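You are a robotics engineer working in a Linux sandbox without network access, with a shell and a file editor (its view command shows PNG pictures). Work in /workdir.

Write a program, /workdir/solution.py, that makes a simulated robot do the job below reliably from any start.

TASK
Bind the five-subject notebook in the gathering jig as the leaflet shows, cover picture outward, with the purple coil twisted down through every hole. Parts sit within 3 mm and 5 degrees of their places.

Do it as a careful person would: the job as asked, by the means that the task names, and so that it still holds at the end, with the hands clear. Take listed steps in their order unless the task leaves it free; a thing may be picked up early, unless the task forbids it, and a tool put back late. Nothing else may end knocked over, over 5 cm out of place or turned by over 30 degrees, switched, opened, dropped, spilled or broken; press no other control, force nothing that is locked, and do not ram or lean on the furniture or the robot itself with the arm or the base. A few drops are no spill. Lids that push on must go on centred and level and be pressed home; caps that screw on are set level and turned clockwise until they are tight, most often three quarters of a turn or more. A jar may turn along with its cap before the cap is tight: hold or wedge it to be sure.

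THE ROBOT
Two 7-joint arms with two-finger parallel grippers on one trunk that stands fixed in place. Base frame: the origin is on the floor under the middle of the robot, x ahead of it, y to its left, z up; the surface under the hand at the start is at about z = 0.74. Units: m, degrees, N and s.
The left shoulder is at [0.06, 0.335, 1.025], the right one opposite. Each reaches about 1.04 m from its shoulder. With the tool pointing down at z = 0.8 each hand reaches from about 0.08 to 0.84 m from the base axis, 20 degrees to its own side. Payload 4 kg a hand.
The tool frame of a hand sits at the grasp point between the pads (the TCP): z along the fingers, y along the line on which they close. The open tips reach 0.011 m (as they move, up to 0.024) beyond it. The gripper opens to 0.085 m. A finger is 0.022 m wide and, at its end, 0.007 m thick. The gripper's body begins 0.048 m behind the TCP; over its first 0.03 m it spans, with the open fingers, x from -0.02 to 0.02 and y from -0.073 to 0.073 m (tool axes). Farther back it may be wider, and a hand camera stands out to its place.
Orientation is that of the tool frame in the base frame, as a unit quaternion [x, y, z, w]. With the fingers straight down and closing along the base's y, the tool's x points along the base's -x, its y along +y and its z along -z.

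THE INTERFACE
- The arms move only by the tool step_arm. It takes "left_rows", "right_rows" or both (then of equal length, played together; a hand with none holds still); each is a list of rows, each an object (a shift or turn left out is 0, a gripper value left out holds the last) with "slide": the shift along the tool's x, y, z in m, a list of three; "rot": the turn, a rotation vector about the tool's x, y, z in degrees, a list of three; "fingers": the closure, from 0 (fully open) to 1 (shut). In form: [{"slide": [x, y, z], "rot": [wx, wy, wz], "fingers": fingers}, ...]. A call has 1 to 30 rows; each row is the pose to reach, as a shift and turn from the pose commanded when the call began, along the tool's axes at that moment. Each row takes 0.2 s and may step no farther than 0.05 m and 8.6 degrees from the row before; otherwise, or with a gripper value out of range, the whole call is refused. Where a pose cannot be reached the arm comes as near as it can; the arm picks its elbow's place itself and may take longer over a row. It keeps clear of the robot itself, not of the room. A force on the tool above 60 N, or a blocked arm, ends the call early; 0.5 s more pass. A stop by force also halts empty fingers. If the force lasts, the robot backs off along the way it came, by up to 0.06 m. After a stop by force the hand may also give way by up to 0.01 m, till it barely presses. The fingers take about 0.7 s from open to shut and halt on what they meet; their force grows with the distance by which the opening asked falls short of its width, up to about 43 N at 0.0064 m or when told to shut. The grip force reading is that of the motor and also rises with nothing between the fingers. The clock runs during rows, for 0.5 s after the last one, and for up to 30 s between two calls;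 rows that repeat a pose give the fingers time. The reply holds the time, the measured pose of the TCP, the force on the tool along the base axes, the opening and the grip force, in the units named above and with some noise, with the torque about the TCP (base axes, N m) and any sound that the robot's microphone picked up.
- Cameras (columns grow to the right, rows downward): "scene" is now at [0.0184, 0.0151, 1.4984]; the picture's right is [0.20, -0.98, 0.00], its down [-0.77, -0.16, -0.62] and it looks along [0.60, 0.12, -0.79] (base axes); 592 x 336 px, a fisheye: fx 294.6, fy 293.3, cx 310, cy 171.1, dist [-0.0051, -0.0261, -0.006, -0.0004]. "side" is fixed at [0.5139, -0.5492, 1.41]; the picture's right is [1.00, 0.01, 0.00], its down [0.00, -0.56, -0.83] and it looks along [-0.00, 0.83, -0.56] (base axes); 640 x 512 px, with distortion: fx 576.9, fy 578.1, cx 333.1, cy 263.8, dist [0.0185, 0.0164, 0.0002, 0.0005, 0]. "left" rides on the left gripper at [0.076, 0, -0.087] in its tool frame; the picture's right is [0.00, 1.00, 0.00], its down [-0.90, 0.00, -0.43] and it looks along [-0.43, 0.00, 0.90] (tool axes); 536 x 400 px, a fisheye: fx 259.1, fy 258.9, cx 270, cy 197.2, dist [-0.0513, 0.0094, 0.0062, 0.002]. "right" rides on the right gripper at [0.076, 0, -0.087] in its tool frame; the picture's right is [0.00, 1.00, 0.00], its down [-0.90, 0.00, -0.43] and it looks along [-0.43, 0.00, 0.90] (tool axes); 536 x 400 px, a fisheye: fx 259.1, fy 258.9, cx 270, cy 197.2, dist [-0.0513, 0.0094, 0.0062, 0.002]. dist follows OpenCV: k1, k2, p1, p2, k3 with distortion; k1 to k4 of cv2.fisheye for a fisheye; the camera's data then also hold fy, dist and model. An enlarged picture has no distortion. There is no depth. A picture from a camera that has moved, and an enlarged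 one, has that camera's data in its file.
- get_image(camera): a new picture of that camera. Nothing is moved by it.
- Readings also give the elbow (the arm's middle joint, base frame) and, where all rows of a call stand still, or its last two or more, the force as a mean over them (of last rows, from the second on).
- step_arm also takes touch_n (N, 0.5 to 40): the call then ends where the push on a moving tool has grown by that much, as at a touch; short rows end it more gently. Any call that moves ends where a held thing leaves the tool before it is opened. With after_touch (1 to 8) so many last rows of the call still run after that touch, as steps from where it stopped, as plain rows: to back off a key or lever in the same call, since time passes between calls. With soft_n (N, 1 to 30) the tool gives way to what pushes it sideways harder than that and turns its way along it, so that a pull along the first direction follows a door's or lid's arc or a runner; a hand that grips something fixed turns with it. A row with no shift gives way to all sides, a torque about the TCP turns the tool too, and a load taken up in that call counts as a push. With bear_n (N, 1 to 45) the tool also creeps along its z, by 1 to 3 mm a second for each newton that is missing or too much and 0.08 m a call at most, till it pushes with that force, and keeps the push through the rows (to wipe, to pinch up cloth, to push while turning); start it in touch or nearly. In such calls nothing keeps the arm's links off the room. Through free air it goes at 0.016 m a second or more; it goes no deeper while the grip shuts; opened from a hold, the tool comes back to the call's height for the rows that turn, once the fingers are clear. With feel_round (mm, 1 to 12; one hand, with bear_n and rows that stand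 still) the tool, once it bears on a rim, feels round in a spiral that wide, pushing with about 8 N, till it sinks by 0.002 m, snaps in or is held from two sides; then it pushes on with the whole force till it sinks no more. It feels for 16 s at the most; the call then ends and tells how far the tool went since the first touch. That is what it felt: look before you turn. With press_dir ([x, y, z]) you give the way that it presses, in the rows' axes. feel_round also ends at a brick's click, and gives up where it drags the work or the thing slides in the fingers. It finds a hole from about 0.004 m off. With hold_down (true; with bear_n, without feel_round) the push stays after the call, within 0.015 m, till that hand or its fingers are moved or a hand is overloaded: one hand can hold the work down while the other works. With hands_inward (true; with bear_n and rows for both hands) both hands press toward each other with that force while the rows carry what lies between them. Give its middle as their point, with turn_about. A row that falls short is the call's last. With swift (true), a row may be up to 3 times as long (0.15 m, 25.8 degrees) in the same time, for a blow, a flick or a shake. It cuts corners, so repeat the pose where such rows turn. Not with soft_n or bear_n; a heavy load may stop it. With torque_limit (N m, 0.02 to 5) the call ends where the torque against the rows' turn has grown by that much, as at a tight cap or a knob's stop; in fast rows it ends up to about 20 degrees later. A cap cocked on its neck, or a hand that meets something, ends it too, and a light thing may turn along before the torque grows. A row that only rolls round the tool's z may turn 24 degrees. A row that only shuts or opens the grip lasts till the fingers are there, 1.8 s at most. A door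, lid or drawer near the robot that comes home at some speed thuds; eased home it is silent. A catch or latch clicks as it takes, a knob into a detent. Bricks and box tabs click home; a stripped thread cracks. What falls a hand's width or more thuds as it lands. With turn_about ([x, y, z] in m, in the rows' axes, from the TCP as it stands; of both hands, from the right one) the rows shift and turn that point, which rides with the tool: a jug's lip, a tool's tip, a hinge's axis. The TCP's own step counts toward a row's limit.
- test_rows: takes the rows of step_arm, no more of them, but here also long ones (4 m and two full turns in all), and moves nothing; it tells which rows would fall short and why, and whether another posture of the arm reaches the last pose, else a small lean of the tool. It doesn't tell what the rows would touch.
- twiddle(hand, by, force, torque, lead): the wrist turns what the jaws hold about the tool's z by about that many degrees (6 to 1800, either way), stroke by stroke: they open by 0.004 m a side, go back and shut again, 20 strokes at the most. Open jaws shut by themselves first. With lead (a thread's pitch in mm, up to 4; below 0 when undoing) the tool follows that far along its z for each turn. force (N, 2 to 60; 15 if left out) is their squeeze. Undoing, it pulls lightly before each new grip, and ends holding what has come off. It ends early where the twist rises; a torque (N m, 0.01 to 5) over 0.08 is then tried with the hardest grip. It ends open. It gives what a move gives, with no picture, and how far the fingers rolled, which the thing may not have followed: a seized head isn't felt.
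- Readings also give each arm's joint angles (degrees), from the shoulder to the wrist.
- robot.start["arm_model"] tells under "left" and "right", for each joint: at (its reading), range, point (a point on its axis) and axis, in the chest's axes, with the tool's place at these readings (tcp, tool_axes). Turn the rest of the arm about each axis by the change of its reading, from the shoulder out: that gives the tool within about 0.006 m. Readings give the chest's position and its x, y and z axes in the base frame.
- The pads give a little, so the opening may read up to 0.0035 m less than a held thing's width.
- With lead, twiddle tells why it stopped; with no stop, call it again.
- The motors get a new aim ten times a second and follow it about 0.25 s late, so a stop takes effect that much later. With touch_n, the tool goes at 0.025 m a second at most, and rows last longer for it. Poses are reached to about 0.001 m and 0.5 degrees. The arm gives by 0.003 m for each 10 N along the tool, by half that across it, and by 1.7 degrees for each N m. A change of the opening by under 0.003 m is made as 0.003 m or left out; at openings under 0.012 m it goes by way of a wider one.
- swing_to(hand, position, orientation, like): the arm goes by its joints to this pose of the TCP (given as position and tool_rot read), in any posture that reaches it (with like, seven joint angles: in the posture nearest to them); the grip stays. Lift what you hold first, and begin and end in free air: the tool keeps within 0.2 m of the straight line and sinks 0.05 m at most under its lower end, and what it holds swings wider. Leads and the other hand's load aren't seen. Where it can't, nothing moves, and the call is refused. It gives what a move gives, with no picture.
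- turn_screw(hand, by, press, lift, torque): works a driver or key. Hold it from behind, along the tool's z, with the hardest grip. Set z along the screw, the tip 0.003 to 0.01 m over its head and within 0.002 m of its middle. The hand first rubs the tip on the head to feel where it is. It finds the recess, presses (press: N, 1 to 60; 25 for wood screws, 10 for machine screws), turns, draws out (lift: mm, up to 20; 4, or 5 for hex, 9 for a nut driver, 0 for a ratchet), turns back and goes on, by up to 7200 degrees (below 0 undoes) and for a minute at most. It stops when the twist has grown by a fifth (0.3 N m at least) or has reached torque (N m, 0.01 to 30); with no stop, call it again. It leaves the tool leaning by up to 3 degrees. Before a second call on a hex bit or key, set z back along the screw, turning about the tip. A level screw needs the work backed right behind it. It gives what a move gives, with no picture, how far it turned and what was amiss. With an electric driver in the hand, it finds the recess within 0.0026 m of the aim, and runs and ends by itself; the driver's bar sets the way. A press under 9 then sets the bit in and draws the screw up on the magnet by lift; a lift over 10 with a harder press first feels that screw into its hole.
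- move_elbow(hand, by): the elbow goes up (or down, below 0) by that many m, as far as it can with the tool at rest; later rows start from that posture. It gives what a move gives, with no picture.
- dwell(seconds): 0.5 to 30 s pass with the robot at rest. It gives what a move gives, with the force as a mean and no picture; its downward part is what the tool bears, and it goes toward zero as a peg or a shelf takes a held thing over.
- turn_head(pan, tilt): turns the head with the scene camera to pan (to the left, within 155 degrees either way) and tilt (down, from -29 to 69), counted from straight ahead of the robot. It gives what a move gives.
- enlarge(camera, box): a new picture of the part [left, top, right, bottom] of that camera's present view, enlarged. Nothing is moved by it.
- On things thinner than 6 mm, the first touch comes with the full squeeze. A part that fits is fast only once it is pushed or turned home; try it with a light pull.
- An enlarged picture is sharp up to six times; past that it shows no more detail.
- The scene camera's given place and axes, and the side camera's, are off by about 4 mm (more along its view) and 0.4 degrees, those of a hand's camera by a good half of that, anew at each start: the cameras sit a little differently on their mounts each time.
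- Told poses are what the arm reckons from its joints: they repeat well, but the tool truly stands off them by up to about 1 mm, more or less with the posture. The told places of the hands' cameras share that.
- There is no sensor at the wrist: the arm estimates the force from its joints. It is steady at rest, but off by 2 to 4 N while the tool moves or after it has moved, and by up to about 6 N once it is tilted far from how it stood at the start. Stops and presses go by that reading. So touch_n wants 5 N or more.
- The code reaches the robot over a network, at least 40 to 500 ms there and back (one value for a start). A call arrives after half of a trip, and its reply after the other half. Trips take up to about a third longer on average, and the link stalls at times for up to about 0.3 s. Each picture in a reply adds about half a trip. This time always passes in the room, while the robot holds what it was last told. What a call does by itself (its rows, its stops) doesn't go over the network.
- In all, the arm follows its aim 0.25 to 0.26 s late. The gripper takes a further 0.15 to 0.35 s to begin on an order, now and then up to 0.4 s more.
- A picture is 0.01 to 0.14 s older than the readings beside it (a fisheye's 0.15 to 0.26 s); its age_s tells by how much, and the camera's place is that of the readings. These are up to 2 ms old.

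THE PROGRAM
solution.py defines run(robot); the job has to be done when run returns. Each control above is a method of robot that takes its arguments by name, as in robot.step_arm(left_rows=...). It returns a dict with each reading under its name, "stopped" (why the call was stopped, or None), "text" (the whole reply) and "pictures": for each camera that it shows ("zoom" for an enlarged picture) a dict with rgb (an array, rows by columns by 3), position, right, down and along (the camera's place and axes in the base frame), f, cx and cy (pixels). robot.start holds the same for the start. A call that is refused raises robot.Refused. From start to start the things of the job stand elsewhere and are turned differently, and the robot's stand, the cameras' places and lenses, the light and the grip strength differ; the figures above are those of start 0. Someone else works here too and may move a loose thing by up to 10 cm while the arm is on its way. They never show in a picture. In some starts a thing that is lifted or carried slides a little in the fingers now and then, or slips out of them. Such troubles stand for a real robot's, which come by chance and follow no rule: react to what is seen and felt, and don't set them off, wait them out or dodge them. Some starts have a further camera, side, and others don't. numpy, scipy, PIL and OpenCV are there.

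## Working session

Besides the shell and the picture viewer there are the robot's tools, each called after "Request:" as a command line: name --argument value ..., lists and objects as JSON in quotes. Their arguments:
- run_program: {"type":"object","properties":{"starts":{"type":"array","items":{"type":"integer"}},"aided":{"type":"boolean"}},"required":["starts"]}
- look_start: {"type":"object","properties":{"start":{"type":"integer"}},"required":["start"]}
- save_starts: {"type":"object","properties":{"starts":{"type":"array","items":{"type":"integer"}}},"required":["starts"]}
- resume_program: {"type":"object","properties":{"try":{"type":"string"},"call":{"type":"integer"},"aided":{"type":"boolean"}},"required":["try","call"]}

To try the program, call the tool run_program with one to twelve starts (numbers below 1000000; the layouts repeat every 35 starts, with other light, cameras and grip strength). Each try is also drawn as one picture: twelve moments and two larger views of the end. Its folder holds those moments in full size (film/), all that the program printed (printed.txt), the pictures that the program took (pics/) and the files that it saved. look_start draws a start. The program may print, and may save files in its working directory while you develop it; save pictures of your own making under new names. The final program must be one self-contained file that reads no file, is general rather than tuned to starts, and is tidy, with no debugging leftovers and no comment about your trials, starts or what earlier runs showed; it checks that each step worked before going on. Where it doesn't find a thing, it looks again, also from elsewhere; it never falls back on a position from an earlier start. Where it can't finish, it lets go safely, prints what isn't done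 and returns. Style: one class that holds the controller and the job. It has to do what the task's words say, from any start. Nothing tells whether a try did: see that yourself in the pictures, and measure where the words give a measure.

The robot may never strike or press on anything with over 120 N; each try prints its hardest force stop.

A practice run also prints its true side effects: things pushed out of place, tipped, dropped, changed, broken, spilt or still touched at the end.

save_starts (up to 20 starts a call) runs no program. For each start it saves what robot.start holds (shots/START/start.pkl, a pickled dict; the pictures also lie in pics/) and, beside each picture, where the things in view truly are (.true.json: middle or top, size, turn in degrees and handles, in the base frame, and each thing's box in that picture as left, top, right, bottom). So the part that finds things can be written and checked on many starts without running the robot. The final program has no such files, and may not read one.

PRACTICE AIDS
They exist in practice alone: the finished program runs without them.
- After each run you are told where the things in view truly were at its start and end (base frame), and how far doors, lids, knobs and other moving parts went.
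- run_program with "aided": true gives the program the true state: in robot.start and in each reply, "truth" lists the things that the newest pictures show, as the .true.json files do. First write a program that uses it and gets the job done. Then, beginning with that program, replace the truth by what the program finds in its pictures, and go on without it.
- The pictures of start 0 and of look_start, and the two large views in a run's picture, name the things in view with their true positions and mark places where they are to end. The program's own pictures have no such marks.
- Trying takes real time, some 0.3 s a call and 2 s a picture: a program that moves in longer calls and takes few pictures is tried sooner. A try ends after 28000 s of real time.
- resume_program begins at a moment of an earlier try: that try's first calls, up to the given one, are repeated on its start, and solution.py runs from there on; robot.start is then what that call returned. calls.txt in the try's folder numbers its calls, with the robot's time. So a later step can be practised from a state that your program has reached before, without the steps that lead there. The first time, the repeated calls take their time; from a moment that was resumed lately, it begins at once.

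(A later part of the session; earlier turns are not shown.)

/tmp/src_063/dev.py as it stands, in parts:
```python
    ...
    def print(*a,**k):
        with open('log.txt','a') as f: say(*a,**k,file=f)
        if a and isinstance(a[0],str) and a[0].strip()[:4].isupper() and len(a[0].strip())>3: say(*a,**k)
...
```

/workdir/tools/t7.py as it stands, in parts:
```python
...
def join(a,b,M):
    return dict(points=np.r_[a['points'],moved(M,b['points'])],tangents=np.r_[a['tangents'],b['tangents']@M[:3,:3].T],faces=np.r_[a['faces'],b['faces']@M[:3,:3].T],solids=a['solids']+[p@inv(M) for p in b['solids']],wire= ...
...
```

Request:
run_program --starts '[127,130,300,317,333,356,361,399,414,32,33,34]'

```text
start 127: the program ran to its end; ended at 1596 s after 868 calls; force stops 0; side effects: none; picture: runs/063_start127/film.png
truly, at the start (base frame, m): back board middle [0.589, -0.086, 0.829], turned -89.0 degrees; punched section middle [0.791, 0.355, 0.829], turned -91.0 degrees; punched section middle [0.712, -0.085, 0.829], turned -89.0 degrees; punched section middle [0.667, 0.356, 0.829], turned -91.0 degrees; punched section middle [0.526, -0.087, 0.829], turned -89.0 degrees; punched section middle [0.65, -0.086, 0.829], turned -89.0 degrees; front cover middle [0.729, 0.356, 0.829], turned -91.0 degrees; short binding coil middle [0.591, 0.357, 0.837], turned -91.0 degrees; sample board middle [0.563, -0.228, 0.755], turned -90.0 degrees; sample board middle [0.563, -0.31, 0.755], turned -90.0 degrees; sample board middle [0.563, -0.392, 0.755], turned -91.0 degrees; collating rack middle [0.61, -0.086, 0.77], turned -89.0 degrees; drying rack middle [0.641, -0.31, 0.747], turned -90.0 degrees; sample board middle [0.719, -0.228,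 0.755], turned -91.0 degrees; sample board middle [0.719, -0.31, 0.755], turned -89.0 degrees; collating rack middle [0.688, 0.356, 0.78], turned -91.0 degrees
truly, at the end (base frame, m): back board middle [0.67, 0.139, 0.843], turned -90.0 degrees; punched section middle [0.668, 0.139, 0.843], turned -90.0 degrees; punched section middle [0.666, 0.139, 0.844], turned -90.0 degrees; punched section middle [0.663, 0.139, 0.844], turned -90.0 degrees; punched section middle [0.661, 0.139, 0.845], turned -90.0 degrees; punched section middle [0.658, 0.139, 0.845], turned -90.0 degrees; front cover middle [0.656, 0.141, 0.845], turned -90.0 degrees; short binding coil middle [0.665, 0.196, 0.844], turned -88.0 degrees; sample board middle [0.563, -0.31, 0.755], turned -90.0 degrees; sample board middle [0.563, -0.392, 0.755], turned -91.0 degrees
The notebook is bound.

start 130: the program ran to its end; ended at 1550 s after 806 calls; force stops 0; side effects: none; picture: runs/063_start130/film.png
truly, at the start (base frame, m): back board middle [0.598, -0.079, 0.829], turned -105.0 degrees; punched section middle [0.802, 0.336, 0.829], turned -95.0 degrees; punched section middle [0.717, -0.111, 0.829], turned -105.0 degrees; punched section middle [0.678, 0.346, 0.829], turned -95.0 degrees; punched section middle [0.538, -0.063, 0.829], turned -105.0 degrees; punched section middle [0.657, -0.095, 0.829], turned -105.0 degrees; front cover middle [0.741, 0.341, 0.829], turned -95.0 degrees; short binding coil middle [0.603, 0.352, 0.837], turned -95.0 degrees; sample board middle [0.563, -0.228, 0.755], turned -90.0 degrees; sample board middle [0.563, -0.31, 0.755], turned -90.0 degrees; collating rack middle [0.618, -0.084, 0.77], turned -105.0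 degrees; sample board middle [0.563, -0.392, 0.755], turned -91.0 degrees; drying rack middle [0.641, -0.31, 0.747], turned -90.0 degrees; sample board middle [0.719, -0.228, 0.755], turned -91.0 degrees
truly, at the end (base frame, m): back board middle [0.67, 0.139, 0.843], turned -90.0 degrees; punched section middle [0.668, 0.139, 0.843], turned -90.0 degrees; punched section middle [0.666, 0.139, 0.844], turned -90.0 degrees; punched section middle [0.663, 0.139, 0.844], turned -90.0 degrees; punched section middle [0.661, 0.139, 0.845], turned -90.0 degrees; punched section middle [0.658, 0.139, 0.845], turned -90.0 degrees; front cover middle [0.656, 0.141, 0.846], turned -90.0 degrees; short binding coil middle [0.663, 0.196, 0.844], turned -90.0 degrees; sample board middle [0.563, -0.31, 0.755], turned -90.0 degrees; sample board middle [0.563, -0.392, 0.755], turned -91.0 degrees
The notebook is bound.

start 300: the program ran to its end; ended at 1379 s after 749 calls; force stops 0; side effects: none; picture: runs/063_start300/film.png
truly, at the start (base frame, m): back board middle [0.487, -0.097, 0.829], turned -89.0 degrees; punched section middle [0.634, 0.329, 0.829], turned -84.0 degrees; punched section middle [0.61, -0.095, 0.829], turned -89.0 degrees; punched section middle [0.511, 0.315, 0.829], turned -84.0 degrees; punched section middle [0.424, -0.098, 0.829], turned -89.0 degrees; punched section middle [0.548, -0.096, 0.829], turned -89.0 degrees; front cover middle [0.573, 0.322, 0.829], turned -84.0 degrees; short binding coil middle [0.435, 0.307, 0.837], turned -84.0 degrees; sample board middle [0.413, -0.228, 0.755], turned -90.0 degrees; collating rack middle [0.508, -0.097, 0.77], turned -89.0 degrees; collating rack middle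 [0.532, 0.317, 0.78], turned -84.0 degrees; sample board middle [0.413, -0.31, 0.755], turned -90.0 degrees; sample board middle [0.569, -0.228, 0.755], turned -91.0 degrees; drying rack middle [0.491, -0.31, 0.747], turned -90.0 degrees; sample board middle [0.569, -0.31, 0.755], turned -89.0 degrees; sample board middle [0.413, -0.392, 0.755], turned -91.0 degrees
truly, at the end (base frame, m): back board middle [0.52, 0.139, 0.843], turned -90.0 degrees; punched section middle [0.518, 0.139, 0.843], turned -90.0 degrees; punched section middle [0.516, 0.139, 0.844], turned -90.0 degrees; punched section middle [0.513, 0.139, 0.844], turned -90.0 degrees; punched section middle [0.511, 0.139, 0.845], turned -90.0 degrees; punched section middle [0.508, 0.139, 0.845], turned -90.0 degrees; front cover middle [0.506, 0.14, 0.846], turned -90.0 degrees; short binding coil middle [0.514, 0.196, 0.843], turned -93.0 degrees; sample board middle [0.413, -0.31, 0.755], turned -90.0 degrees; sample board middle [0.413, -0.392, 0.755], turned -91.0 degrees; sample board middle [0.413, -0.228, 0.755], turned -90.0 degrees; back cover middle [0.383, -0.52, 0.774], turned 180.0 degrees; cover rest middle [0.383, -0.52, 0.747], turned -90.0 degrees; drying rack middle [0.491, -0.31, 0.747], turned -90.0 degrees; collating rack middle [0.531, 0.317, 0.78], turned -84.0 degrees; sample board middle [0.569, -0.31, 0.755], turned -89.0 degrees
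The notebook is bound.

start 317: the program ran to its end; ended at 1527 s after 793 calls; force stops 0; side effects: none; picture: runs/063_start317/film.png
truly, at the start (base frame, m): back board middle [0.661, -0.08, 0.829], turned -105.0 degrees; punched section middle [0.713, 0.353, 0.829], turned -96.0 degrees; punched section middle [0.78, -0.111, 0.829], turned -105.0 degrees; punched section middle [0.59, 0.366, 0.829], turned -96.0 degrees; punched section middle [0.6, -0.064, 0.829], turned -105.0 degrees; punched section middle [0.72, -0.095, 0.829], turned -105.0 degrees; front cover middle [0.651, 0.359, 0.829], turned -96.0 degrees; short binding coil middle [0.514, 0.374, 0.837], turned -96.0 degrees; collating rack middle [0.611, 0.364, 0.78], turned -96.0 degrees; sample board middle [0.563, -0.228, 0.755], turned -90.0 degrees; sample board middle [0.563, -0.31, 0.755], turned -90.0 degrees; collating rack middle [0.681, -0.085, 0.77], turned -105.0 degrees
truly, at the end (base frame, m): back board middle [0.67, 0.14, 0.843], turned -90.0 degrees; punched section middle [0.668, 0.139, 0.843], turned -90.0 degrees; punched section middle [0.665, 0.139, 0.844], turned -90.0 degrees; punched section middle [0.663, 0.139, 0.844], turned -90.0 degrees; punched section middle [0.661, 0.139, 0.845], turned -90.0 degrees; punched section middle [0.658, 0.139, 0.845], turned -90.0 degrees; front cover middle [0.656, 0.14, 0.846], turned -90.0 degrees; short binding coil middle [0.664, 0.196, 0.844], turned -91.0 degrees; sample board middle [0.563, -0.31, 0.755], turned -90.0 degrees; sample board middle [0.563, -0.392, 0.755], turned -91.0 degrees
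The notebook is bound.

start 333: the program ran to its end; ended at 1579 s after 729 calls; force stops 0; side effects: none; picture: runs/063_start333/film.png
truly, at the start (base frame, m): back board middle [0.656, -0.047, 0.829], turned -80.0 degrees; punched section middle [0.715, 0.402, 0.829], turned -81.0 degrees; punched section middle [0.778, -0.027, 0.829], turned -80.0 degrees; punched section middle [0.593, 0.382, 0.829], turned -81.0 degrees; punched section middle [0.594, -0.058, 0.829], turned -80.0 degrees; punched section middle [0.717, -0.037, 0.829], turned -80.0 degrees; front cover middle [0.654, 0.392, 0.829], turned -81.0 degrees; short binding coil middle [0.518, 0.37, 0.837], turned -81.0 degrees; sample board middle [0.563, -0.228, 0.755], turned -90.0 degrees; sample board middle [0.563, -0.31, 0.755], turned -90.0 degrees; collating rack middle [0.677, -0.044, 0.77], turned -80.0 degrees; drying rack middle [0.641, -0.31, 0.747], turned -90.0 degrees; sample board middle [0.719, -0.228, 0.755], turned -91.0 degrees; sample board middle [0.563, -0.392, 0.755], turned -91.0 degrees
truly, at the end (base frame, m): back board middle [0.67, 0.14, 0.843], turned -90.0 degrees; punched section middle [0.668, 0.139, 0.843], turned -90.0 degrees; punched section middle [0.666, 0.139, 0.844], turned -90.0 degrees; punched section middle [0.663, 0.139, 0.844], turned -90.0 degrees; punched section middle [0.661, 0.139, 0.845], turned -90.0 degrees; punched section middle [0.658, 0.139, 0.845], turned -90.0 degrees; front cover middle [0.656, 0.14, 0.846], turned -90.0 degrees; short binding coil middle [0.664, 0.196, 0.844], turned -92.0 degrees; sample board middle [0.563, -0.31, 0.755], turned -90.0 degrees; sample board middle [0.563,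 -0.392, 0.755], turned -91.0 degrees
The notebook is bound.

start 356: the program ran to its end; ended at 1359 s after 721 calls; force stops 0; side effects: none; picture: runs/063_start356/film.png
truly, at the start (base frame, m): back board middle [0.566, -0.041, 0.829], turned -82.0 degrees; punched section middle [0.619, 0.389, 0.829], turned -81.0 degrees; punched section middle [0.688, -0.023, 0.829], turned -82.0 degrees; punched section middle [0.497, 0.369, 0.829], turned -81.0 degrees; punched section middle [0.504, -0.05, 0.829], turned -82.0 degrees; punched section middle [0.627, -0.032, 0.829], turned -82.0 degrees; front cover middle [0.558, 0.379, 0.829], turned -81.0 degrees; short binding coil middle [0.422, 0.357, 0.837], turned -81.0 degrees; sample board middle [0.463, -0.178, 0.755], turned -90.0 degrees; sample board middle [0.463, -0.26, 0.755], turned -90.0 degrees; collating rack middle [0.586, -0.038, 0.77], turned -82.0 degrees; collating rack middle [0.518, 0.373, 0.78], turned -81.0 degrees; sample board middle [0.619, -0.178, 0.755], turned -91.0 degrees; drying rack middle [0.541, -0.26, 0.747], turned -90.0 degrees; sample board middle [0.619, -0.26, 0.755], turned -89.0 degrees; sample board middle [0.463, -0.342, 0.755], turned -91.0 degrees
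truly, at the end (base frame, m): back board middle [0.57, 0.19, 0.843], turned -90.0 degrees; punched section middle [0.568, 0.189, 0.843], turned -90.0 degrees; punched section middle [0.566, 0.189, 0.844], turned -90.0 degrees; punched section middle [0.563, 0.189, 0.844], turned -90.0 degrees; punched section middle [0.561, 0.189, 0.845], turned -90.0 degrees; punched section middle [0.558, 0.189, 0.845], turned -90.0 degrees; front cover middle [0.556, 0.19, 0.846], turned -90.0 degrees; short binding coil middle [0.563, 0.246, 0.844], turned -88.0 degrees; sample board middle [0.463, -0.342, 0.755], turned -91.0 degrees; sample board middle [0.463, -0.26, 0.755], turned -90.0 degrees; back cover middle [0.433, -0.47, 0.774], turned 180.0 degrees; cover rest middle [0.433, -0.47, 0.747], turned -90.0 degrees; sample board middle [0.463, -0.178, 0.755], turned -90.0 degrees; collating rack middle [0.516, 0.373, 0.78], turned -81.0 degrees; drying rack middle [0.541, -0.26, 0.747], turned -90.0 degrees
The notebook is bound.

start 361: the program ran to its end; ended at 1569 s after 727 calls; force stops 0; side effects: none; picture: runs/063_start361/film.png
truly, at the start (base frame, m): back board middle [0.62, -0.02, 0.829], turned -63.0 degrees; punched section middle [0.753, 0.354, 0.829], turned -111.0 degrees; punched section middle [0.73, 0.037, 0.829], turned -63.0 degrees; punched section middle [0.638, 0.398, 0.829], turned -111.0 degrees; punched section middle [0.564, -0.048, 0.829], turned -63.0 degrees; punched section middle [0.675, 0.008, 0.829], turned -63.0 degrees; front cover middle [0.696, 0.376, 0.829], turned -111.0 degrees; short binding coil middle [0.567, 0.425, 0.837], turned -111.0 degrees; collating rack middle [0.658, 0.391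, 0.78], turned -111.0 degrees; sample board middle [0.563, -0.178, 0.755], turned -90.0 degrees; sample board middle [0.563, -0.26, 0.755], turned -90.0 degrees; collating rack middle [0.638, -0.01, 0.77], turned -63.0 degrees
truly, at the end (base frame, m): back board middle [0.67, 0.19, 0.843], turned -90.0 degrees; punched section middle [0.668, 0.189, 0.843], turned -90.0 degrees; punched section middle [0.665, 0.189, 0.844], turned -90.0 degrees; punched section middle [0.663, 0.189, 0.844], turned -90.0 degrees; punched section middle [0.661, 0.189, 0.845], turned -90.0 degrees; punched section middle [0.658, 0.189, 0.845], turned -90.0 degrees; front cover middle [0.656, 0.19, 0.846], turned -90.0 degrees; short binding coil middle [0.663, 0.246, 0.844], turned -89.0 degrees; back cover middle [0.533, -0.47, 0.774], turned 180.0 degrees; sample board middle [0.563, -0.342, 0.755], turned -91.0 degrees; sample board middle [0.563, -0.26, 0.755], turned -90.0 degrees; cover rest middle [0.533, -0.47, 0.747], turned -90.0 degrees
The notebook is bound.

start 399: the program ran to its end; ended at 1485 s after 732 calls; force stops 0; side effects: none; picture: runs/063_start399/film.png
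truly, at the start (base frame, m): back board middle [0.58, -0.033, 0.829], turned -102.0 degrees; punched section middle [0.647, 0.452, 0.829], turned -68.0 degrees; punched section middle [0.701, -0.059, 0.829], turned -102.0 degrees; punched section middle [0.532, 0.406, 0.829], turned -68.0 degrees; punched section middle [0.519, -0.021, 0.829], turned -102.0 degrees; punched section middle [0.64, -0.046, 0.829], turned -102.0 degrees; front cover middle [0.59, 0.429, 0.829], turned -68.0 degrees; short binding coil middle [0.462, 0.377, 0.837], turned -68.0 degrees; sample board middle [0.463, -0.178, 0.755], turned -90.0 degrees; sample board middle [0.463, -0.26, 0.755], turned -90.0 degrees; collating rack middle [0.6, -0.038, 0.77], turned -102.0 degrees; sample board middle [0.619, -0.178, 0.755], turned -91.0 degrees; drying rack middle [0.541, -0.26, 0.747], turned -90.0 degrees; collating rack middle [0.552, 0.414, 0.78], turned -68.0 degrees; sample board middle [0.463, -0.342, 0.755], turned -91.0 degrees; sample board middle [0.619, -0.26, 0.755], turned -89.0 degrees
truly, at the end (base frame, m): back board middle [0.57, 0.19, 0.843], turned -90.0 degrees; punched section middle [0.568, 0.189, 0.843], turned -90.0 degrees; punched section middle [0.565, 0.189, 0.844], turned -90.0 degrees; punched section middle [0.563, 0.189, 0.844], turned -90.0 degrees; punched section middle [0.561, 0.189, 0.845], turned -90.0 degrees; punched section middle [0.558, 0.19, 0.845], turned -90.0 degrees; front cover middle [0.556, 0.191, 0.845], turned -90.0 degrees; short binding coil middle [0.564, 0.247, 0.843], turned -91.0 degrees; sample board middle [0.463, -0.342, 0.755], turned -91.0 degrees; sample board middle [0.463, -0.26, 0.755], turned -90.0 degrees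; back cover middle [0.433, -0.47, 0.774], turned 180.0 degrees; cover rest middle [0.433, -0.47, 0.747], turned -90.0 degrees; sample board middle [0.463, -0.178, 0.755], turned -90.0 degrees; drying rack middle [0.541, -0.26, 0.747], turned -90.0 degrees; collating rack middle [0.549, 0.413, 0.78], turned -69.0 degrees
The notebook is bound.

start 414: the program ran to its end; ended at 1546 s after 721 calls; force stops 0; side effects: none; picture: runs/063_start414/film.png
truly, at the start (base frame, m): back board middle [0.55, 0.004, 0.829], turned -80.0 degrees; punched section middle [0.73, 0.439, 0.829], turned -82.0 degrees; punched section middle [0.672, 0.025, 0.829], turned -80.0 degrees; punched section middle [0.607, 0.421, 0.829], turned -82.0 degrees; punched section middle [0.488, -0.007, 0.829], turned -80.0 degrees; punched section middle [0.611, 0.014, 0.829], turned -80.0 degrees; front cover middle [0.669, 0.43, 0.829], turned -82.0 degrees; short binding coil middle [0.532, 0.41, 0.837], turned -82.0 degrees; collating rack middle [0.628, 0.424, 0.78], turned -82.0 degrees; collating rack middle [0.571, 0.007, 0.77], turned -80.0 degrees; sample board middle [0.513, -0.178, 0.755], turned -90.0 degrees
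truly, at the end (base frame, m): back board middle [0.62, 0.19, 0.843], turned -90.0 degrees; punched section middle [0.618, 0.189, 0.843], turned -90.0 degrees; punched section middle [0.616, 0.189, 0.844], turned -90.0 degrees; punched section middle [0.613, 0.189, 0.844], turned -90.0 degrees; punched section middle [0.611, 0.189, 0.845], turned -90.0 degrees; punched section middle [0.608, 0.189, 0.845], turned -90.0 degrees; front cover middle [0.606, 0.19, 0.845], turned -90.0 degrees; short binding coil middle [0.614, 0.246, 0.843], turned -92.0 degrees; sample board middle [0.513, -0.342, 0.755], turned -91.0 degrees; back cover middle [0.483, -0.47, 0.774], turned 180.0 degrees; sample board middle [0.513, -0.26, 0.755], turned -90.0 degrees; cover rest middle [0.483, -0.47, 0.747], turned -90.0 degrees; sample board middle [0.513, -0.178, 0.755], turned -90.0 degrees
The notebook is bound.

start 32: the program ran to its end; ended at 1646 s after 736 calls; force stops 0; side effects: none; picture: runs/063_start32/film.png
truly, at the start (base frame, m): back board middle [0.625, -0.072, 0.829], turned -92.0 degrees; punched section middle [0.731, 0.4, 0.829], turned -82.0 degrees; punched section middle [0.749, -0.077, 0.829], turned -92.0 degrees; punched section middle [0.608, 0.383, 0.829], turned -82.0 degrees; punched section middle [0.563, -0.07, 0.829], turned -92.0 degrees; punched section middle [0.687, -0.074, 0.829], turned -92.0 degrees; front cover middle [0.67, 0.391, 0.829], turned -82.0 degrees; short binding coil middle [0.533, 0.372, 0.837], turned -82.0 degrees; sample board middle [0.563, -0.228, 0.755], turned -90.0 degrees; collating rack middle [0.629, 0.386, 0.78], turned -82.0 degrees; sample board middle [0.563, -0.31, 0.755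], turned -90.0 degrees; collating rack middle [0.646, -0.073, 0.77], turned -92.0 degrees; drying rack middle [0.641, -0.31, 0.747], turned -90.0 degrees; sample board middle [0.563, -0.392, 0.755], turned -91.0 degrees; sample board middle [0.719, -0.228, 0.755], turned -91.0 degrees; sample board middle [0.719, -0.31, 0.755], turned -89.0 degrees
truly, at the end (base frame, m): back board middle [0.67, 0.14, 0.843], turned -90.0 degrees; punched section middle [0.668, 0.139, 0.843], turned -90.0 degrees; punched section middle [0.666, 0.139, 0.844], turned -90.0 degrees; punched section middle [0.663, 0.139, 0.844], turned -90.0 degrees; punched section middle [0.661, 0.139, 0.845], turned -90.0 degrees; punched section middle [0.658, 0.139, 0.845], turned -90.0 degrees; front cover middle [0.656, 0.14, 0.846], turned -90.0 degrees; short binding coil middle [0.664, 0.196, 0.844], turned -91.0 degrees; sample board middle [0.563, -0.31, 0.755], turned -90.0 degrees; sample board middle [0.563, -0.392, 0.755], turned -91.0 degrees
The notebook is bound.

start 33: the program ran to its end; ended at 1597 s after 740 calls; force stops 0; side effects: none; picture: runs/063_start33/film.png
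truly, at the start (base frame, m): back board middle [0.527, -0.068, 0.829], turned -89.0 degrees; punched section middle [0.633, 0.388, 0.829], turned -71.0 degrees; punched section middle [0.65, -0.067, 0.829], turned -89.0 degrees; punched section middle [0.515, 0.348, 0.829], turned -71.0 degrees; punched section middle [0.464, -0.069, 0.829], turned -89.0 degrees; punched section middle [0.588, -0.068, 0.829], turned -89.0 degrees; front cover middle [0.574, 0.368, 0.829], turned -71.0 degrees; short binding coil middle [0.444, 0.323, 0.837], turned -71.0 degrees; sample board middle [0.413, -0.228, 0.755], turned -90.0 degrees; collating rack middle [0.548, -0.068, 0.77], turned -89.0 degrees; collating rack middle [0.535, 0.355, 0.78], turned -71.0 degrees; sample board middle [0.569, -0.228, 0.755], turned -91.0 degrees; sample board middle [0.413, -0.31, 0.755], turned -90.0 degrees; drying rack middle [0.491, -0.31, 0.747], turned -90.0 degrees; sample board middle [0.569, -0.31, 0.755], turned -89.0 degrees; sample board middle [0.413, -0.392, 0.755], turned -91.0 degrees
truly, at the end (base frame, m): back board middle [0.52, 0.14, 0.843], turned -90.0 degrees; punched section middle [0.518, 0.139, 0.843], turned -90.0 degrees; punched section middle [0.516, 0.139, 0.844], turned -90.0 degrees; punched section middle [0.513, 0.139, 0.844], turned -90.0 degrees; punched section middle [0.511, 0.139, 0.845], turned -90.0 degrees; punched section middle [0.508, 0.139, 0.845], turned -90.0 degrees; front cover middle [0.506, 0.141, 0.845], turned -90.0 degrees; short binding coil middle [0.514, 0.196, 0.844], turned -90.0 degrees; sample board middle [0.413, -0.31, 0.755], turned -90.0 degrees; sample board middle [0.413, -0.392, 0.755], turned -91.0 degrees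; sample board middle [0.413, -0.228, 0.755], turned -90.0 degrees; back cover middle [0.383, -0.52, 0.774], turned 180.0 degrees; cover rest middle [0.383, -0.52, 0.747], turned -90.0 degrees; drying rack middle [0.491, -0.31, 0.747], turned -90.0 degrees; collating rack middle [0.534, 0.355, 0.78], turned -71.0 degrees; sample board middle [0.569, -0.31, 0.755], turned -89.0 degrees
The notebook is bound.

start 34: the program ran to its end; ended at 1351 s after 732 calls; force stops 0; side effects: none; picture: runs/063_start34/film.png
truly, at the start (base frame, m): back board middle [0.472, -0.094, 0.829], turned -80.0 degrees; punched section middle [0.634, 0.329, 0.829], turned -108.0 degrees; punched section middle [0.594, -0.072, 0.829], turned -80.0 degrees; punched section middle [0.516, 0.367, 0.829], turned -108.0 degrees; punched section middle [0.411, -0.104, 0.829], turned -80.0 degrees; punched section middle [0.533, -0.083, 0.829], turned -80.0 degrees; front cover middle [0.575, 0.348, 0.829], turned -108.0 degrees; short binding coil middle [0.444, 0.39, 0.837], turned -108.0 degrees; sample board middle [0.413, -0.228, 0.755], turned -90.0 degrees; collating rack middle [0.493, -0.09, 0.77], turned -80.0 degrees; sample board middle [0.413, -0.31, 0.755], turned -90.0 degrees; sample board middle [0.569, -0.228, 0.755], turned -91.0 degrees; drying rack middle [0.491, -0.31, 0.747], turned -90.0 degrees; collating rack middle [0.536, 0.36, 0.78], turned -108.0 degrees; sample board middle [0.569, -0.31, 0.755], turned -89.0 degrees; sample board middle [0.413, -0.392, 0.755], turned -91.0 degrees
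truly, at the end (base frame, m): back board middle [0.52, 0.14, 0.843], turned -90.0 degrees; punched section middle [0.518, 0.139, 0.843], turned -90.0 degrees; punched section middle [0.516, 0.139, 0.844], turned -90.0 degrees; punched section middle [0.513, 0.139, 0.844], turned -90.0 degrees; punched section middle [0.511, 0.139, 0.845], turned -90.0 degrees; punched section middle [0.508, 0.139, 0.845], turned -90.0 degrees; front cover middle [0.506, 0.14, 0.845], turned -90.0 degrees; short binding coil middle [0.514, 0.196, 0.843], turned -93.0 degrees; sample board middle [0.413, -0.31, 0.755], turned -90.0 degrees; sample board middle [0.413, -0.392, 0.755], turned -91.0 degrees; sample board middle [0.413, -0.228, 0.755], turned -90.0 degrees; back cover middle [0.383, -0.52, 0.774], turned 180.0 degrees; cover rest middle [0.383, -0.52, 0.747], turned -90.0 degrees; drying rack middle [0.491, -0.31, 0.747], turned -90.0 degrees; collating rack middle [0.536, 0.36, 0.78], turned -108.0 degrees; sample board middle [0.569, -0.31, 0.755], turned -89.0 degrees
The notebook is bound.
```

```bash
cd /workdir; cmp solution.py /tmp/final_063.py && echo same; head -3 runs/063_start34/calls.txt; for s in 127 130 300 317 333 356 361 399 414 32 33 34; do echo "$s: $(cat runs/063_start$s/printed.txt | tr '\n' ' ') swings=$(grep -c swing_to runs/063_start$s/calls.txt) pics=$(ls runs/063_start$s/pics/*.png | wc -l) last=$(ls runs/063_start$s/pics/*.png | tail -3 | xargs -n1 basename | tr '\n' ' ')"; done; ls runs/063_start34 runs/063_start34/film; sed -n '/def finish/,/def lower/p' solution.py
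```

```text
same
1 7.0 s swing_to
2 13.9 s swing_to
3 20.6 s swing_to
127: The notebook is bound.  swings=36 pics=303 last=918_zoom.png 921_zoom.png 922_zoom.png 
130: The notebook is bound.  swings=37 pics=273 last=856_zoom.png 859_zoom.png 860_zoom.png 
300: The notebook is bound.  swings=28 pics=253 last=795_zoom.png 798_zoom.png 799_zoom.png 
317: The notebook is bound.  swings=34 pics=262 last=839_zoom.png 843_zoom.png 844_zoom.png 
333: The notebook is bound.  swings=28 pics=242 last=777_zoom.png 780_zoom.png 781_zoom.png 
356: The notebook is bound.  swings=28 pics=240 last=766_zoom.png 769_zoom.png 770_zoom.png 
361: The notebook is bound.  swings=28 pics=242 last=777_zoom.png 780_zoom.png 781_zoom.png 
399: The notebook is bound.  swings=30 pics=244 last=779_zoom.png 782_zoom.png 783_zoom.png 
414: The notebook is bound.  swings=28 pics=239 last=770_zoom.png 773_zoom.png 774_zoom.png 
32: The notebook is bound.  swings=30 pics=244 last=785_zoom.png 788_zoom.png 789_zoom.png 
33: The notebook is bound.  swings=30 pics=248 last=788_zoom.png 791_zoom.png 792_zoom.png 
34: The notebook is bound.  swings=28 pics=245 last=776_zoom.png 779_zoom.png 780_zoom.png 
runs/063_start34:
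calls.txt
film
film.png
pics
printed.txt
solution.py

runs/063_start34/film:
00_0s.png
01_46s.png
02_114s.png
03_158s.png
04_217s.png
05_305s.png
06_440s.png
07_608s.png
08_846s.png
09_1001s.png
10_1173s.png
11_1351s.png
    def finish(self):
        """Rocks the coil toward the fence, which draws the board and the cover into line, turns it
        home, lets go of it and checks the book; what is amiss is set right."""
        before = self.stop_way()[2]
        self.move("right", before, shift(z=0.04) @ before, step=0.01)
        self.anchor_on_jig()
        self.gauge()
        in_line = False
        for _ in range(10):
            if not in_line:
                for x in (0.0015, -0.0015, 0):
                    self.sweep(0, shift(x, -0.0005))
            self.sweep(np.clip(self.phase - FINISH, -60, 60), shift(0.0003, 0.0003))
            self.grip("left", 0.055)
            held, above, aside = (self.spine @ shift(x, 0, z) @ inv(self.spine) @ self.aim["left"]
                                  for x, z in ((0, 0), (0, 0.04), (-0.02, 0.055)))
            self.move("left", above, aside, step=0.01)
            home, in_line = self.inspect()
            if home and in_line:
                return
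            self.move("left", above, held, step=0.01)
            if -315 < self.azimuth - (self.phase - FINISH) < -225:
                self.grip("left", COIL_GRIP)
                self.gauge()
            else:
                self.regrip(self.phase < FINISH)
        raise RuntimeError("the coil and the cover do not sit quite in their places")

    def put_back_coil(self):
        """Turns the coil out of the first holes again and sets it back on its peg. Tells whether
        it did; a coil that is farther in is safe where it is."""
        if self.coil is not None or self.phase < -900 or not self.holds_coil():
            return False
        for _ in range(25):
            if self.phase < -20:
                if self.stroke[0] - self.azimuth < 25:
                    self.regrip(True)
                by = max(-60, self.azimuth - self.stroke[0], self.phase)
                self.sweep(by, shift(0, 0.0003, 0.0003))
        self.move("right", self.aim["right"] @ shift(z=-0.05), step=0.015, opening=0.055)
        self.steadying = False
        grasp = inv(self.spine @ self.lean @ track(self.phase)) @ self.aim["left"]
        off = [self.spine @ shift(*offset) @ track(self.phase) @ grasp for offset in LIFTS[::-1]]
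        for yaw in (0, 30, -30, 60, -60):
            above, down = (self.stood @ shift(z=z) @ turn(z=yaw) @ grasp for z in (0.1, 0.003))
            if self.play("left", self.joints("left"), off + [above, down]):
                self.move("left", *off, above, step=0.015)
                self.move("left", down, step=0.005, touch_n=5)
                self.grip("left", 0.055)
                self.move("left", self.aim["left"] @ shift(z=-0.08))
                self.coil = self.stood
                return True
        return False

    def thread(self):
        """Squares the stack and twists the coil in; after a bad start, it begins both anew."""
        for last in (False, False, True):
            self.square_stack()
            try:
                self.start_coil()
                return self.twist_in()
            except RuntimeError:
                if not self.put_back_coil() or last:
                    raise

    # ------------------------------------------------------------ the job

    def lower(self, hand):
```

View /workdir/runs/063_start34/film.png

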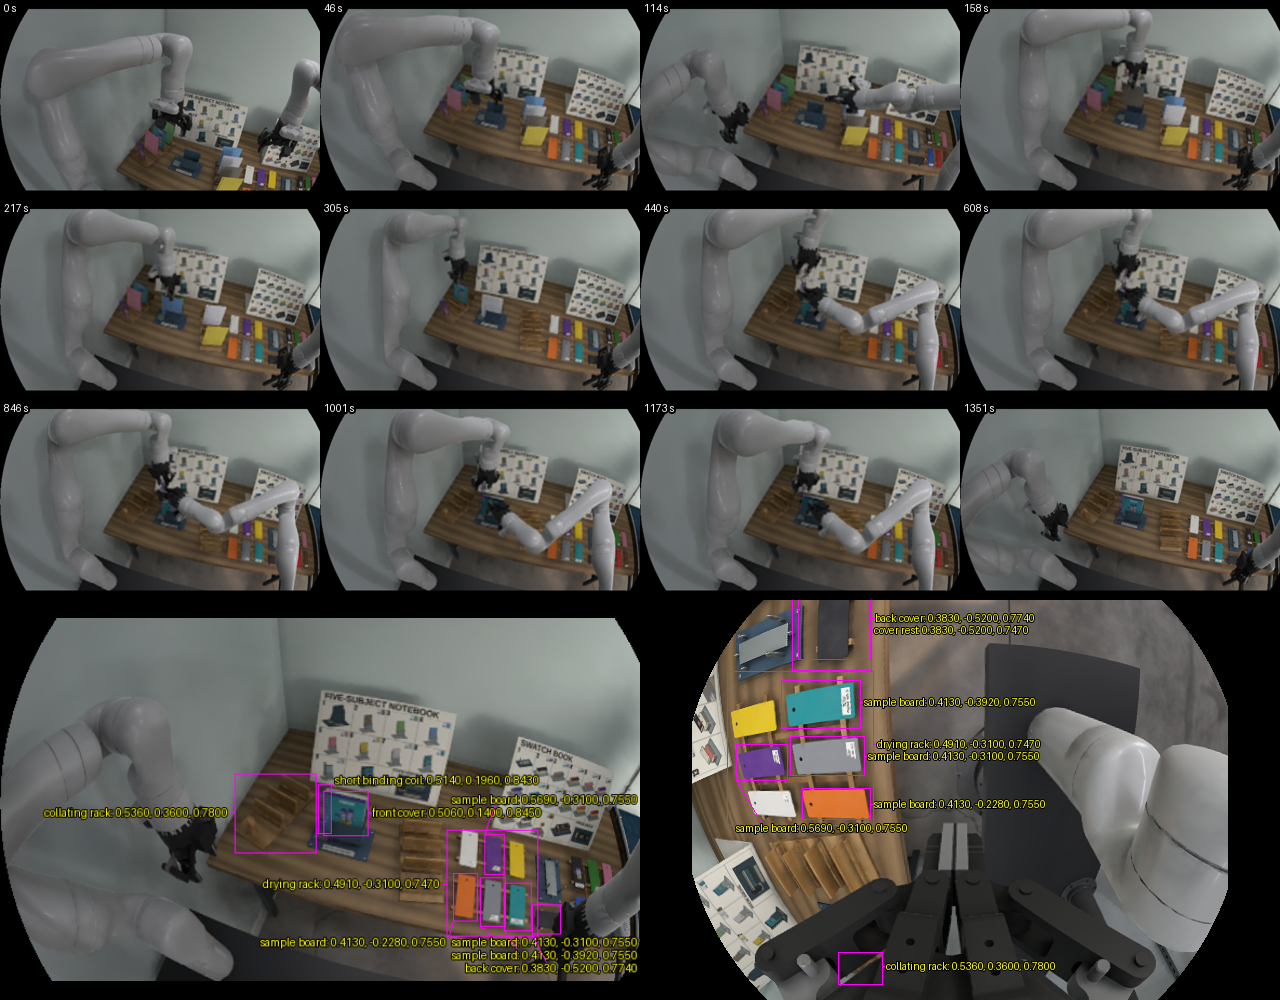

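```bash
cd /workdir && python3 - <<'EOF'
import cv2,glob,numpy as np,itertools
S=[127,130,300,317,333,356,361,399,414,32,33,34]
ims=[]
for s in S:
    f=sorted(glob.glob(f'runs/063_start{s}/pics/*.png'),key=lambda p:int(p.split('/')[-1].split('_')[0]))
    im=cv2.resize(cv2.imread(f[-2]),(480,480),interpolation=cv2.INTER_AREA); im=(255*(im/255.)**.7).astype(np.uint8)
    cv2.putText(im,str(s),(5,25),0,.9,(0,255,255),2); ims.append(im)
    c=[l.split() for l in open(f'runs/063_start{s}/calls.txt')]
    k={'swing_to':'S','step_arm':'m','enlarge':'z','get_image':'g','turn_head':'h'}
    print(s,''.join(k.get(x[3],'?') for x in c[:290]))
cv2.imwrite('/tmp/ends.jpg',np.concatenate([np.concatenate(ims[i:i+4],1) for i in (0,4,8)],0))
EOF
```

```text
127 SSSShgzzzzSmzSmzSmzSmzSSmzSmzSmzSmzSzzSmzgmzgmmmzmmmmmzzzSmzgmzgmmmmmmSzzzSmzgmzgmmmmmmSzzzSmzgmzgmmmmmmSzzSmzgmzgmmmzmmmmmzzSmzgmzgmmmmmmSzzSmzgmzgmmmzmmmmmzzSmzgmzgmmmzmmmmmzzSmzgmzgmmmzmmmmmzzSmzgmzgmmmzmmmmmzzSmzgmzgmmmzmmmmmzSmmmmmmmmmmmmmmmSmzSSmgzSmzgmmmmzmzmgmgmgmgmgmgmmmmmmgmgmgmg
130 SSSShgzzzzSmzSmzSmzSmzSSmzSmzSmzSmzSzzSmzgmzgmmmzmmmmmzzzSmzgmzgmmmmmmSzzzSmzgmzgmmmmmmSzzzSmzgmzgmmmmmmSzzSmzgmzgmmmzmmmmmzzSmzgmzgmmmmmmSzzSmzgmzgmmmzmmmmmzzSSmzgmzgmmmzmmmmmzzSmzgmzgmmmzmmmmmzzSmzgmzgmmmzmmmmmzzSmzgmzgmmmzmmmmmzSmmmmmmmmmmmmmmmSmzSSmgzSmzgmmmmzmzmgmgmgmgmgmgmgmmmmmmgmgm
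300 SSSShgzzzzSmzSmzSmzSmzSSmzSmzSmzSmzSzzSmzgmzgmmmzmmmmmzzSmzgmzgmmmzmmmmmzzSmzgmzgmmmzmmmmmzzSmzgmzgmmmzmmmmmzzSmzgmzgmmmzmmmmmzzSmzgmzgmmmzmmmmmzzSmzgmzgmmmzmmmmmzSmmmmmmmmmmmmmmmSmzSSmgzSmzgmmmmzmzmgmgmgmgmgmgmgmgmmmmmmgmgmgmgmgmmmmmmgmgmgmgmgmmmmmmgmgmgmmmmmmgmgmgmmmmmmgmgmgmmmmmmgmgmgmm
317 SSSShgzzzzSmzSmzSmzSmzSSmzSmzSmzSmzSzzSmzgmzgmmmzmmmmmzzSmzgmzgmmmzmmmmmzzSSmzgmzgmmmzmmmmmzzSSmzgmzgmmmzmmmmmzzSmzgmzgmmmzmmmmmzzSSmzgmzgmmmzmmmmmzzSmzgmzgmmmzmmmmmzSSmmmmmmmmmmmmmmmSmzSmmmmmmmmmmmmmmmSmzSSmgzSmzgmmmmzmzmgmgmgmgmgmgmgmgmmmmmmgmgmgmgmgmgmgmgmmmmmmgmgmgmgmgmmmmmmgmgmgmgmgmm
333 SSSShgzzzzSmzSmzSmzSmzSSmzSmzSmzSmzSzzSmzgmzgmmmzmmmmmzzSmzgmzgmmmzmmmmmzzSmzgmzgmmmzmmmmmzzSmzgmzgmmmzmmmmmzzSmzgmzgmmmzmmmmmzzSmzgmzgmmmzmmmmmzzSmzgmzgmmmzmmmmmzSmmmmmmmmmmmmmmmSmzSSmgzSmzgmmmmzmzmgmgmgmgmgmgmgmmmmmmgmgmgmgmgmmmmmmgmgmgmgmgmmmmmmgmgmgmgmmmmmmgmgmgmmmmmmgmgmgmmmmmmgmgmgmm
356 SSSShgzzzzSmzSmzSmzSmzSSmzSmzSmzSmzSzzSmzgmzgmmmzmmmmmzzSmzgmzgmmmzmmmmmzzSmzgmzgmmmzmmmmmzzSmzgmzgmmmzmmmmmzzSmzgmzgmmmzmmmmmzzSmzgmzgmmmzmmmmmzzSmzgmzgmmmzmmmmmzSmmmmmmmmmmmmmmmSmzSSmgzSmzgmmmmzmzmgmgmgmgmgmgmgmgmmmmmmgmgmgmgmgmmmmmmgmgmgmgmgmmmmmmgmgmgmmmmmmgmgmgmmmmmmgmgmgmmmmmmgmgmgmm
361 SSSShgzzzzSmzSmzSmzSmzSSmzSmzSmzSmzSzzSmzgmzgmmmzmmmmmzzSmzgmzgmmmzmmmmmzzSmzgmzgmmmzmmmmmzzSmzgmzgmmmzmmmmmzzSmzgmzgmmmzmmmmmzzSmzgmzgmmmzmmmmmzzSmzgmzgmmmzmmmmmzSmmmmmmmmmmmmmmmSmzSSmgzSmzgmmmmzmzmgmgmgmgmgmgmgmgmmmmmmgmgmgmgmgmmmmmmgmgmgmgmgmmmmmmgmgmgmmmmmmgmgmgmmmmmmgmgmgmmmmmmgmgmgmm
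399 SSSShgzzzzSmzSmzSmzSmzSSmzSmzSmzSmzSzzSmzgmzgmmmzmmmmmzzSmzgmzgmmmzmmmmmzzSSmzgmzgmmmzmmmmmzzSSmzgmzgmmmzmmmmmzzSmzgmzgmmmzmmmmmzzSmzgmzgmmmzmmmmmzzSmzgmzgmmmzmmmmmzSmmmmmmmmmmmmmmmSmzSSmgzSmzgmmmmzmzmgmgmgmgmgmgmgmgmmmmmmgmgmgmgmgmmmmmmgmgmgmgmgmmmmmmgmgmgmmmmmmgmgmgmmmmmmgmgmgmmmmmmgmgmg
414 SSSShgzzzzSmzSmzSmzSmzSSmzSmzSmzSmzSzzSmzgmzgmmmzmmmmmzzSmzgmzgmmmzmmmmmzzSmzgmzgmmmzmmmmmzzSmzgmzgmmmzmmmmmzzSmzgmzgmmmzmmmmmzzSmzgmzgmmmzmmmmmzzSmzgmzgmmmzmmmmmzSmmmmmmmmmmmmmmmSmzSSmgzSmzgmmmmzmzmgmgmgmgmgmgmmmmmmgmgmgmgmgmmmmmmgmgmgmgmgmmmmmmgmgmgmgmmmmmmgmgmgmmmmmmgmgmgmmmmmmgmgmgmmmm
32 SSSShgzzzzSmzSmzSmzSmzSSmzSmzSmzSmzSzzSmzgmzgmmmzmmmmmzzSmzgmzgmmmzmmmmmzzSSmzgmzgmmmzmmmmmzzSSmzgmzgmmmzmmmmmzzSmzgmzgmmmzmmmmmzzSmzgmzgmmmzmmmmmzzSmzgmzgmmmzmmmmmzSmmmmmmmmmmmmmmmSmzSSmgzSmzgmmmmzmzmgmgmgmgmgmgmmmmmmgmgmgmgmgmmmmmmgmgmgmgmgmmmmmmgmgmgmgmmmmmmgmgmgmmmmmmgmgmgmmmmmmgmgmgmm
33 SSSShgzzzzSmzSmzSmzSmzSSmzSmzSmzSmzSzzSmzgmzgmmmzmmmmmzzSmzgmzgmmmzmmmmmzzSSmzgmzgmmmzmmmmmzzSSmzgmzgmmmzmmmmmzzSmzgmzgmmmzmmmmmzzSmzgmzgmmmzmmmmmzzSmzgmzgmmmzmmmmmzSmmmmmmmmmmmmmmmSmzSSmgzSmzgmmmmzmzmgmgmgmgmgmgmgmgmmmmmmgmgmgmgmgmmmmmmgmgmgmgmgmmmmmmgmgmgmmmmmmgmgmgmmmmmmgmgmgmmmmmmgmgmg
34 SSSShgzzzzSmzSmzSmzSmzSSmzSmzSmzSmzSzzSmzgmzgmmmzmmmmmzzSmzgmzgmmmzmmmmmzzSmzgmzgmmmzmmmmmzzSmzgmzgmmmzmmmmmzzSmzgmzgmmmzmmmmmzzSmzgmzgmmmzmmmmmzzSmzgmzgmmmzmmmmmzSmmmmmmmmmmmmmmmSmzSSmgzSmzgmmmmzmzmgmgmgmgmgmgmgmgmmmmmmgmgmgmgmgmmmmmmgmgmgmgmgmmmmmmgmgmgmgmmmmmmgmgmgmmmmmmgmgmgmmmmmmgmgmg
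```

View /tmp/ends.jpg

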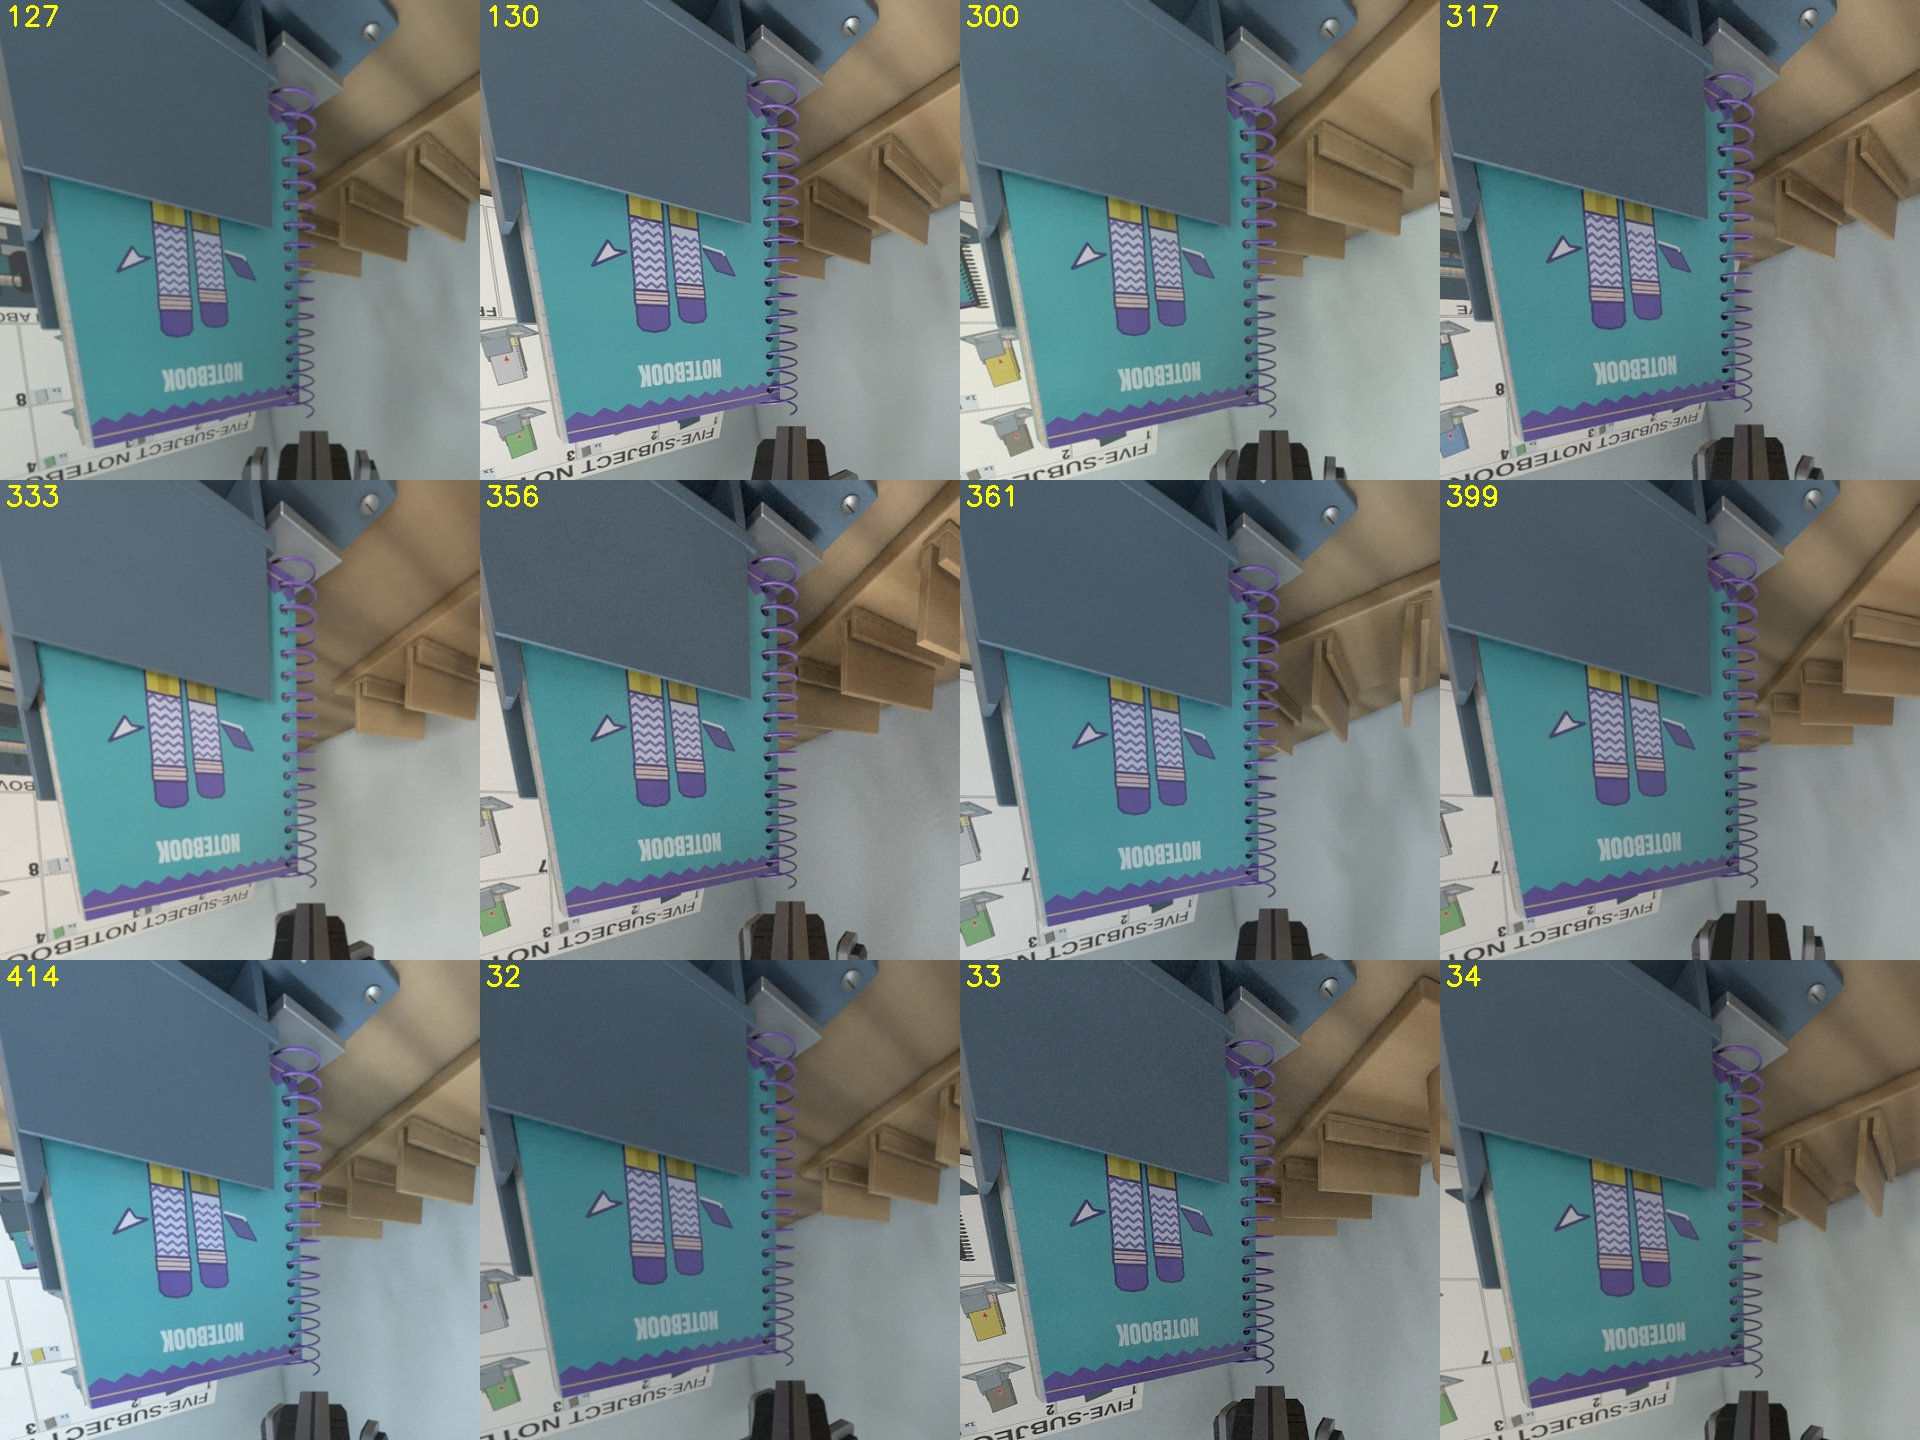

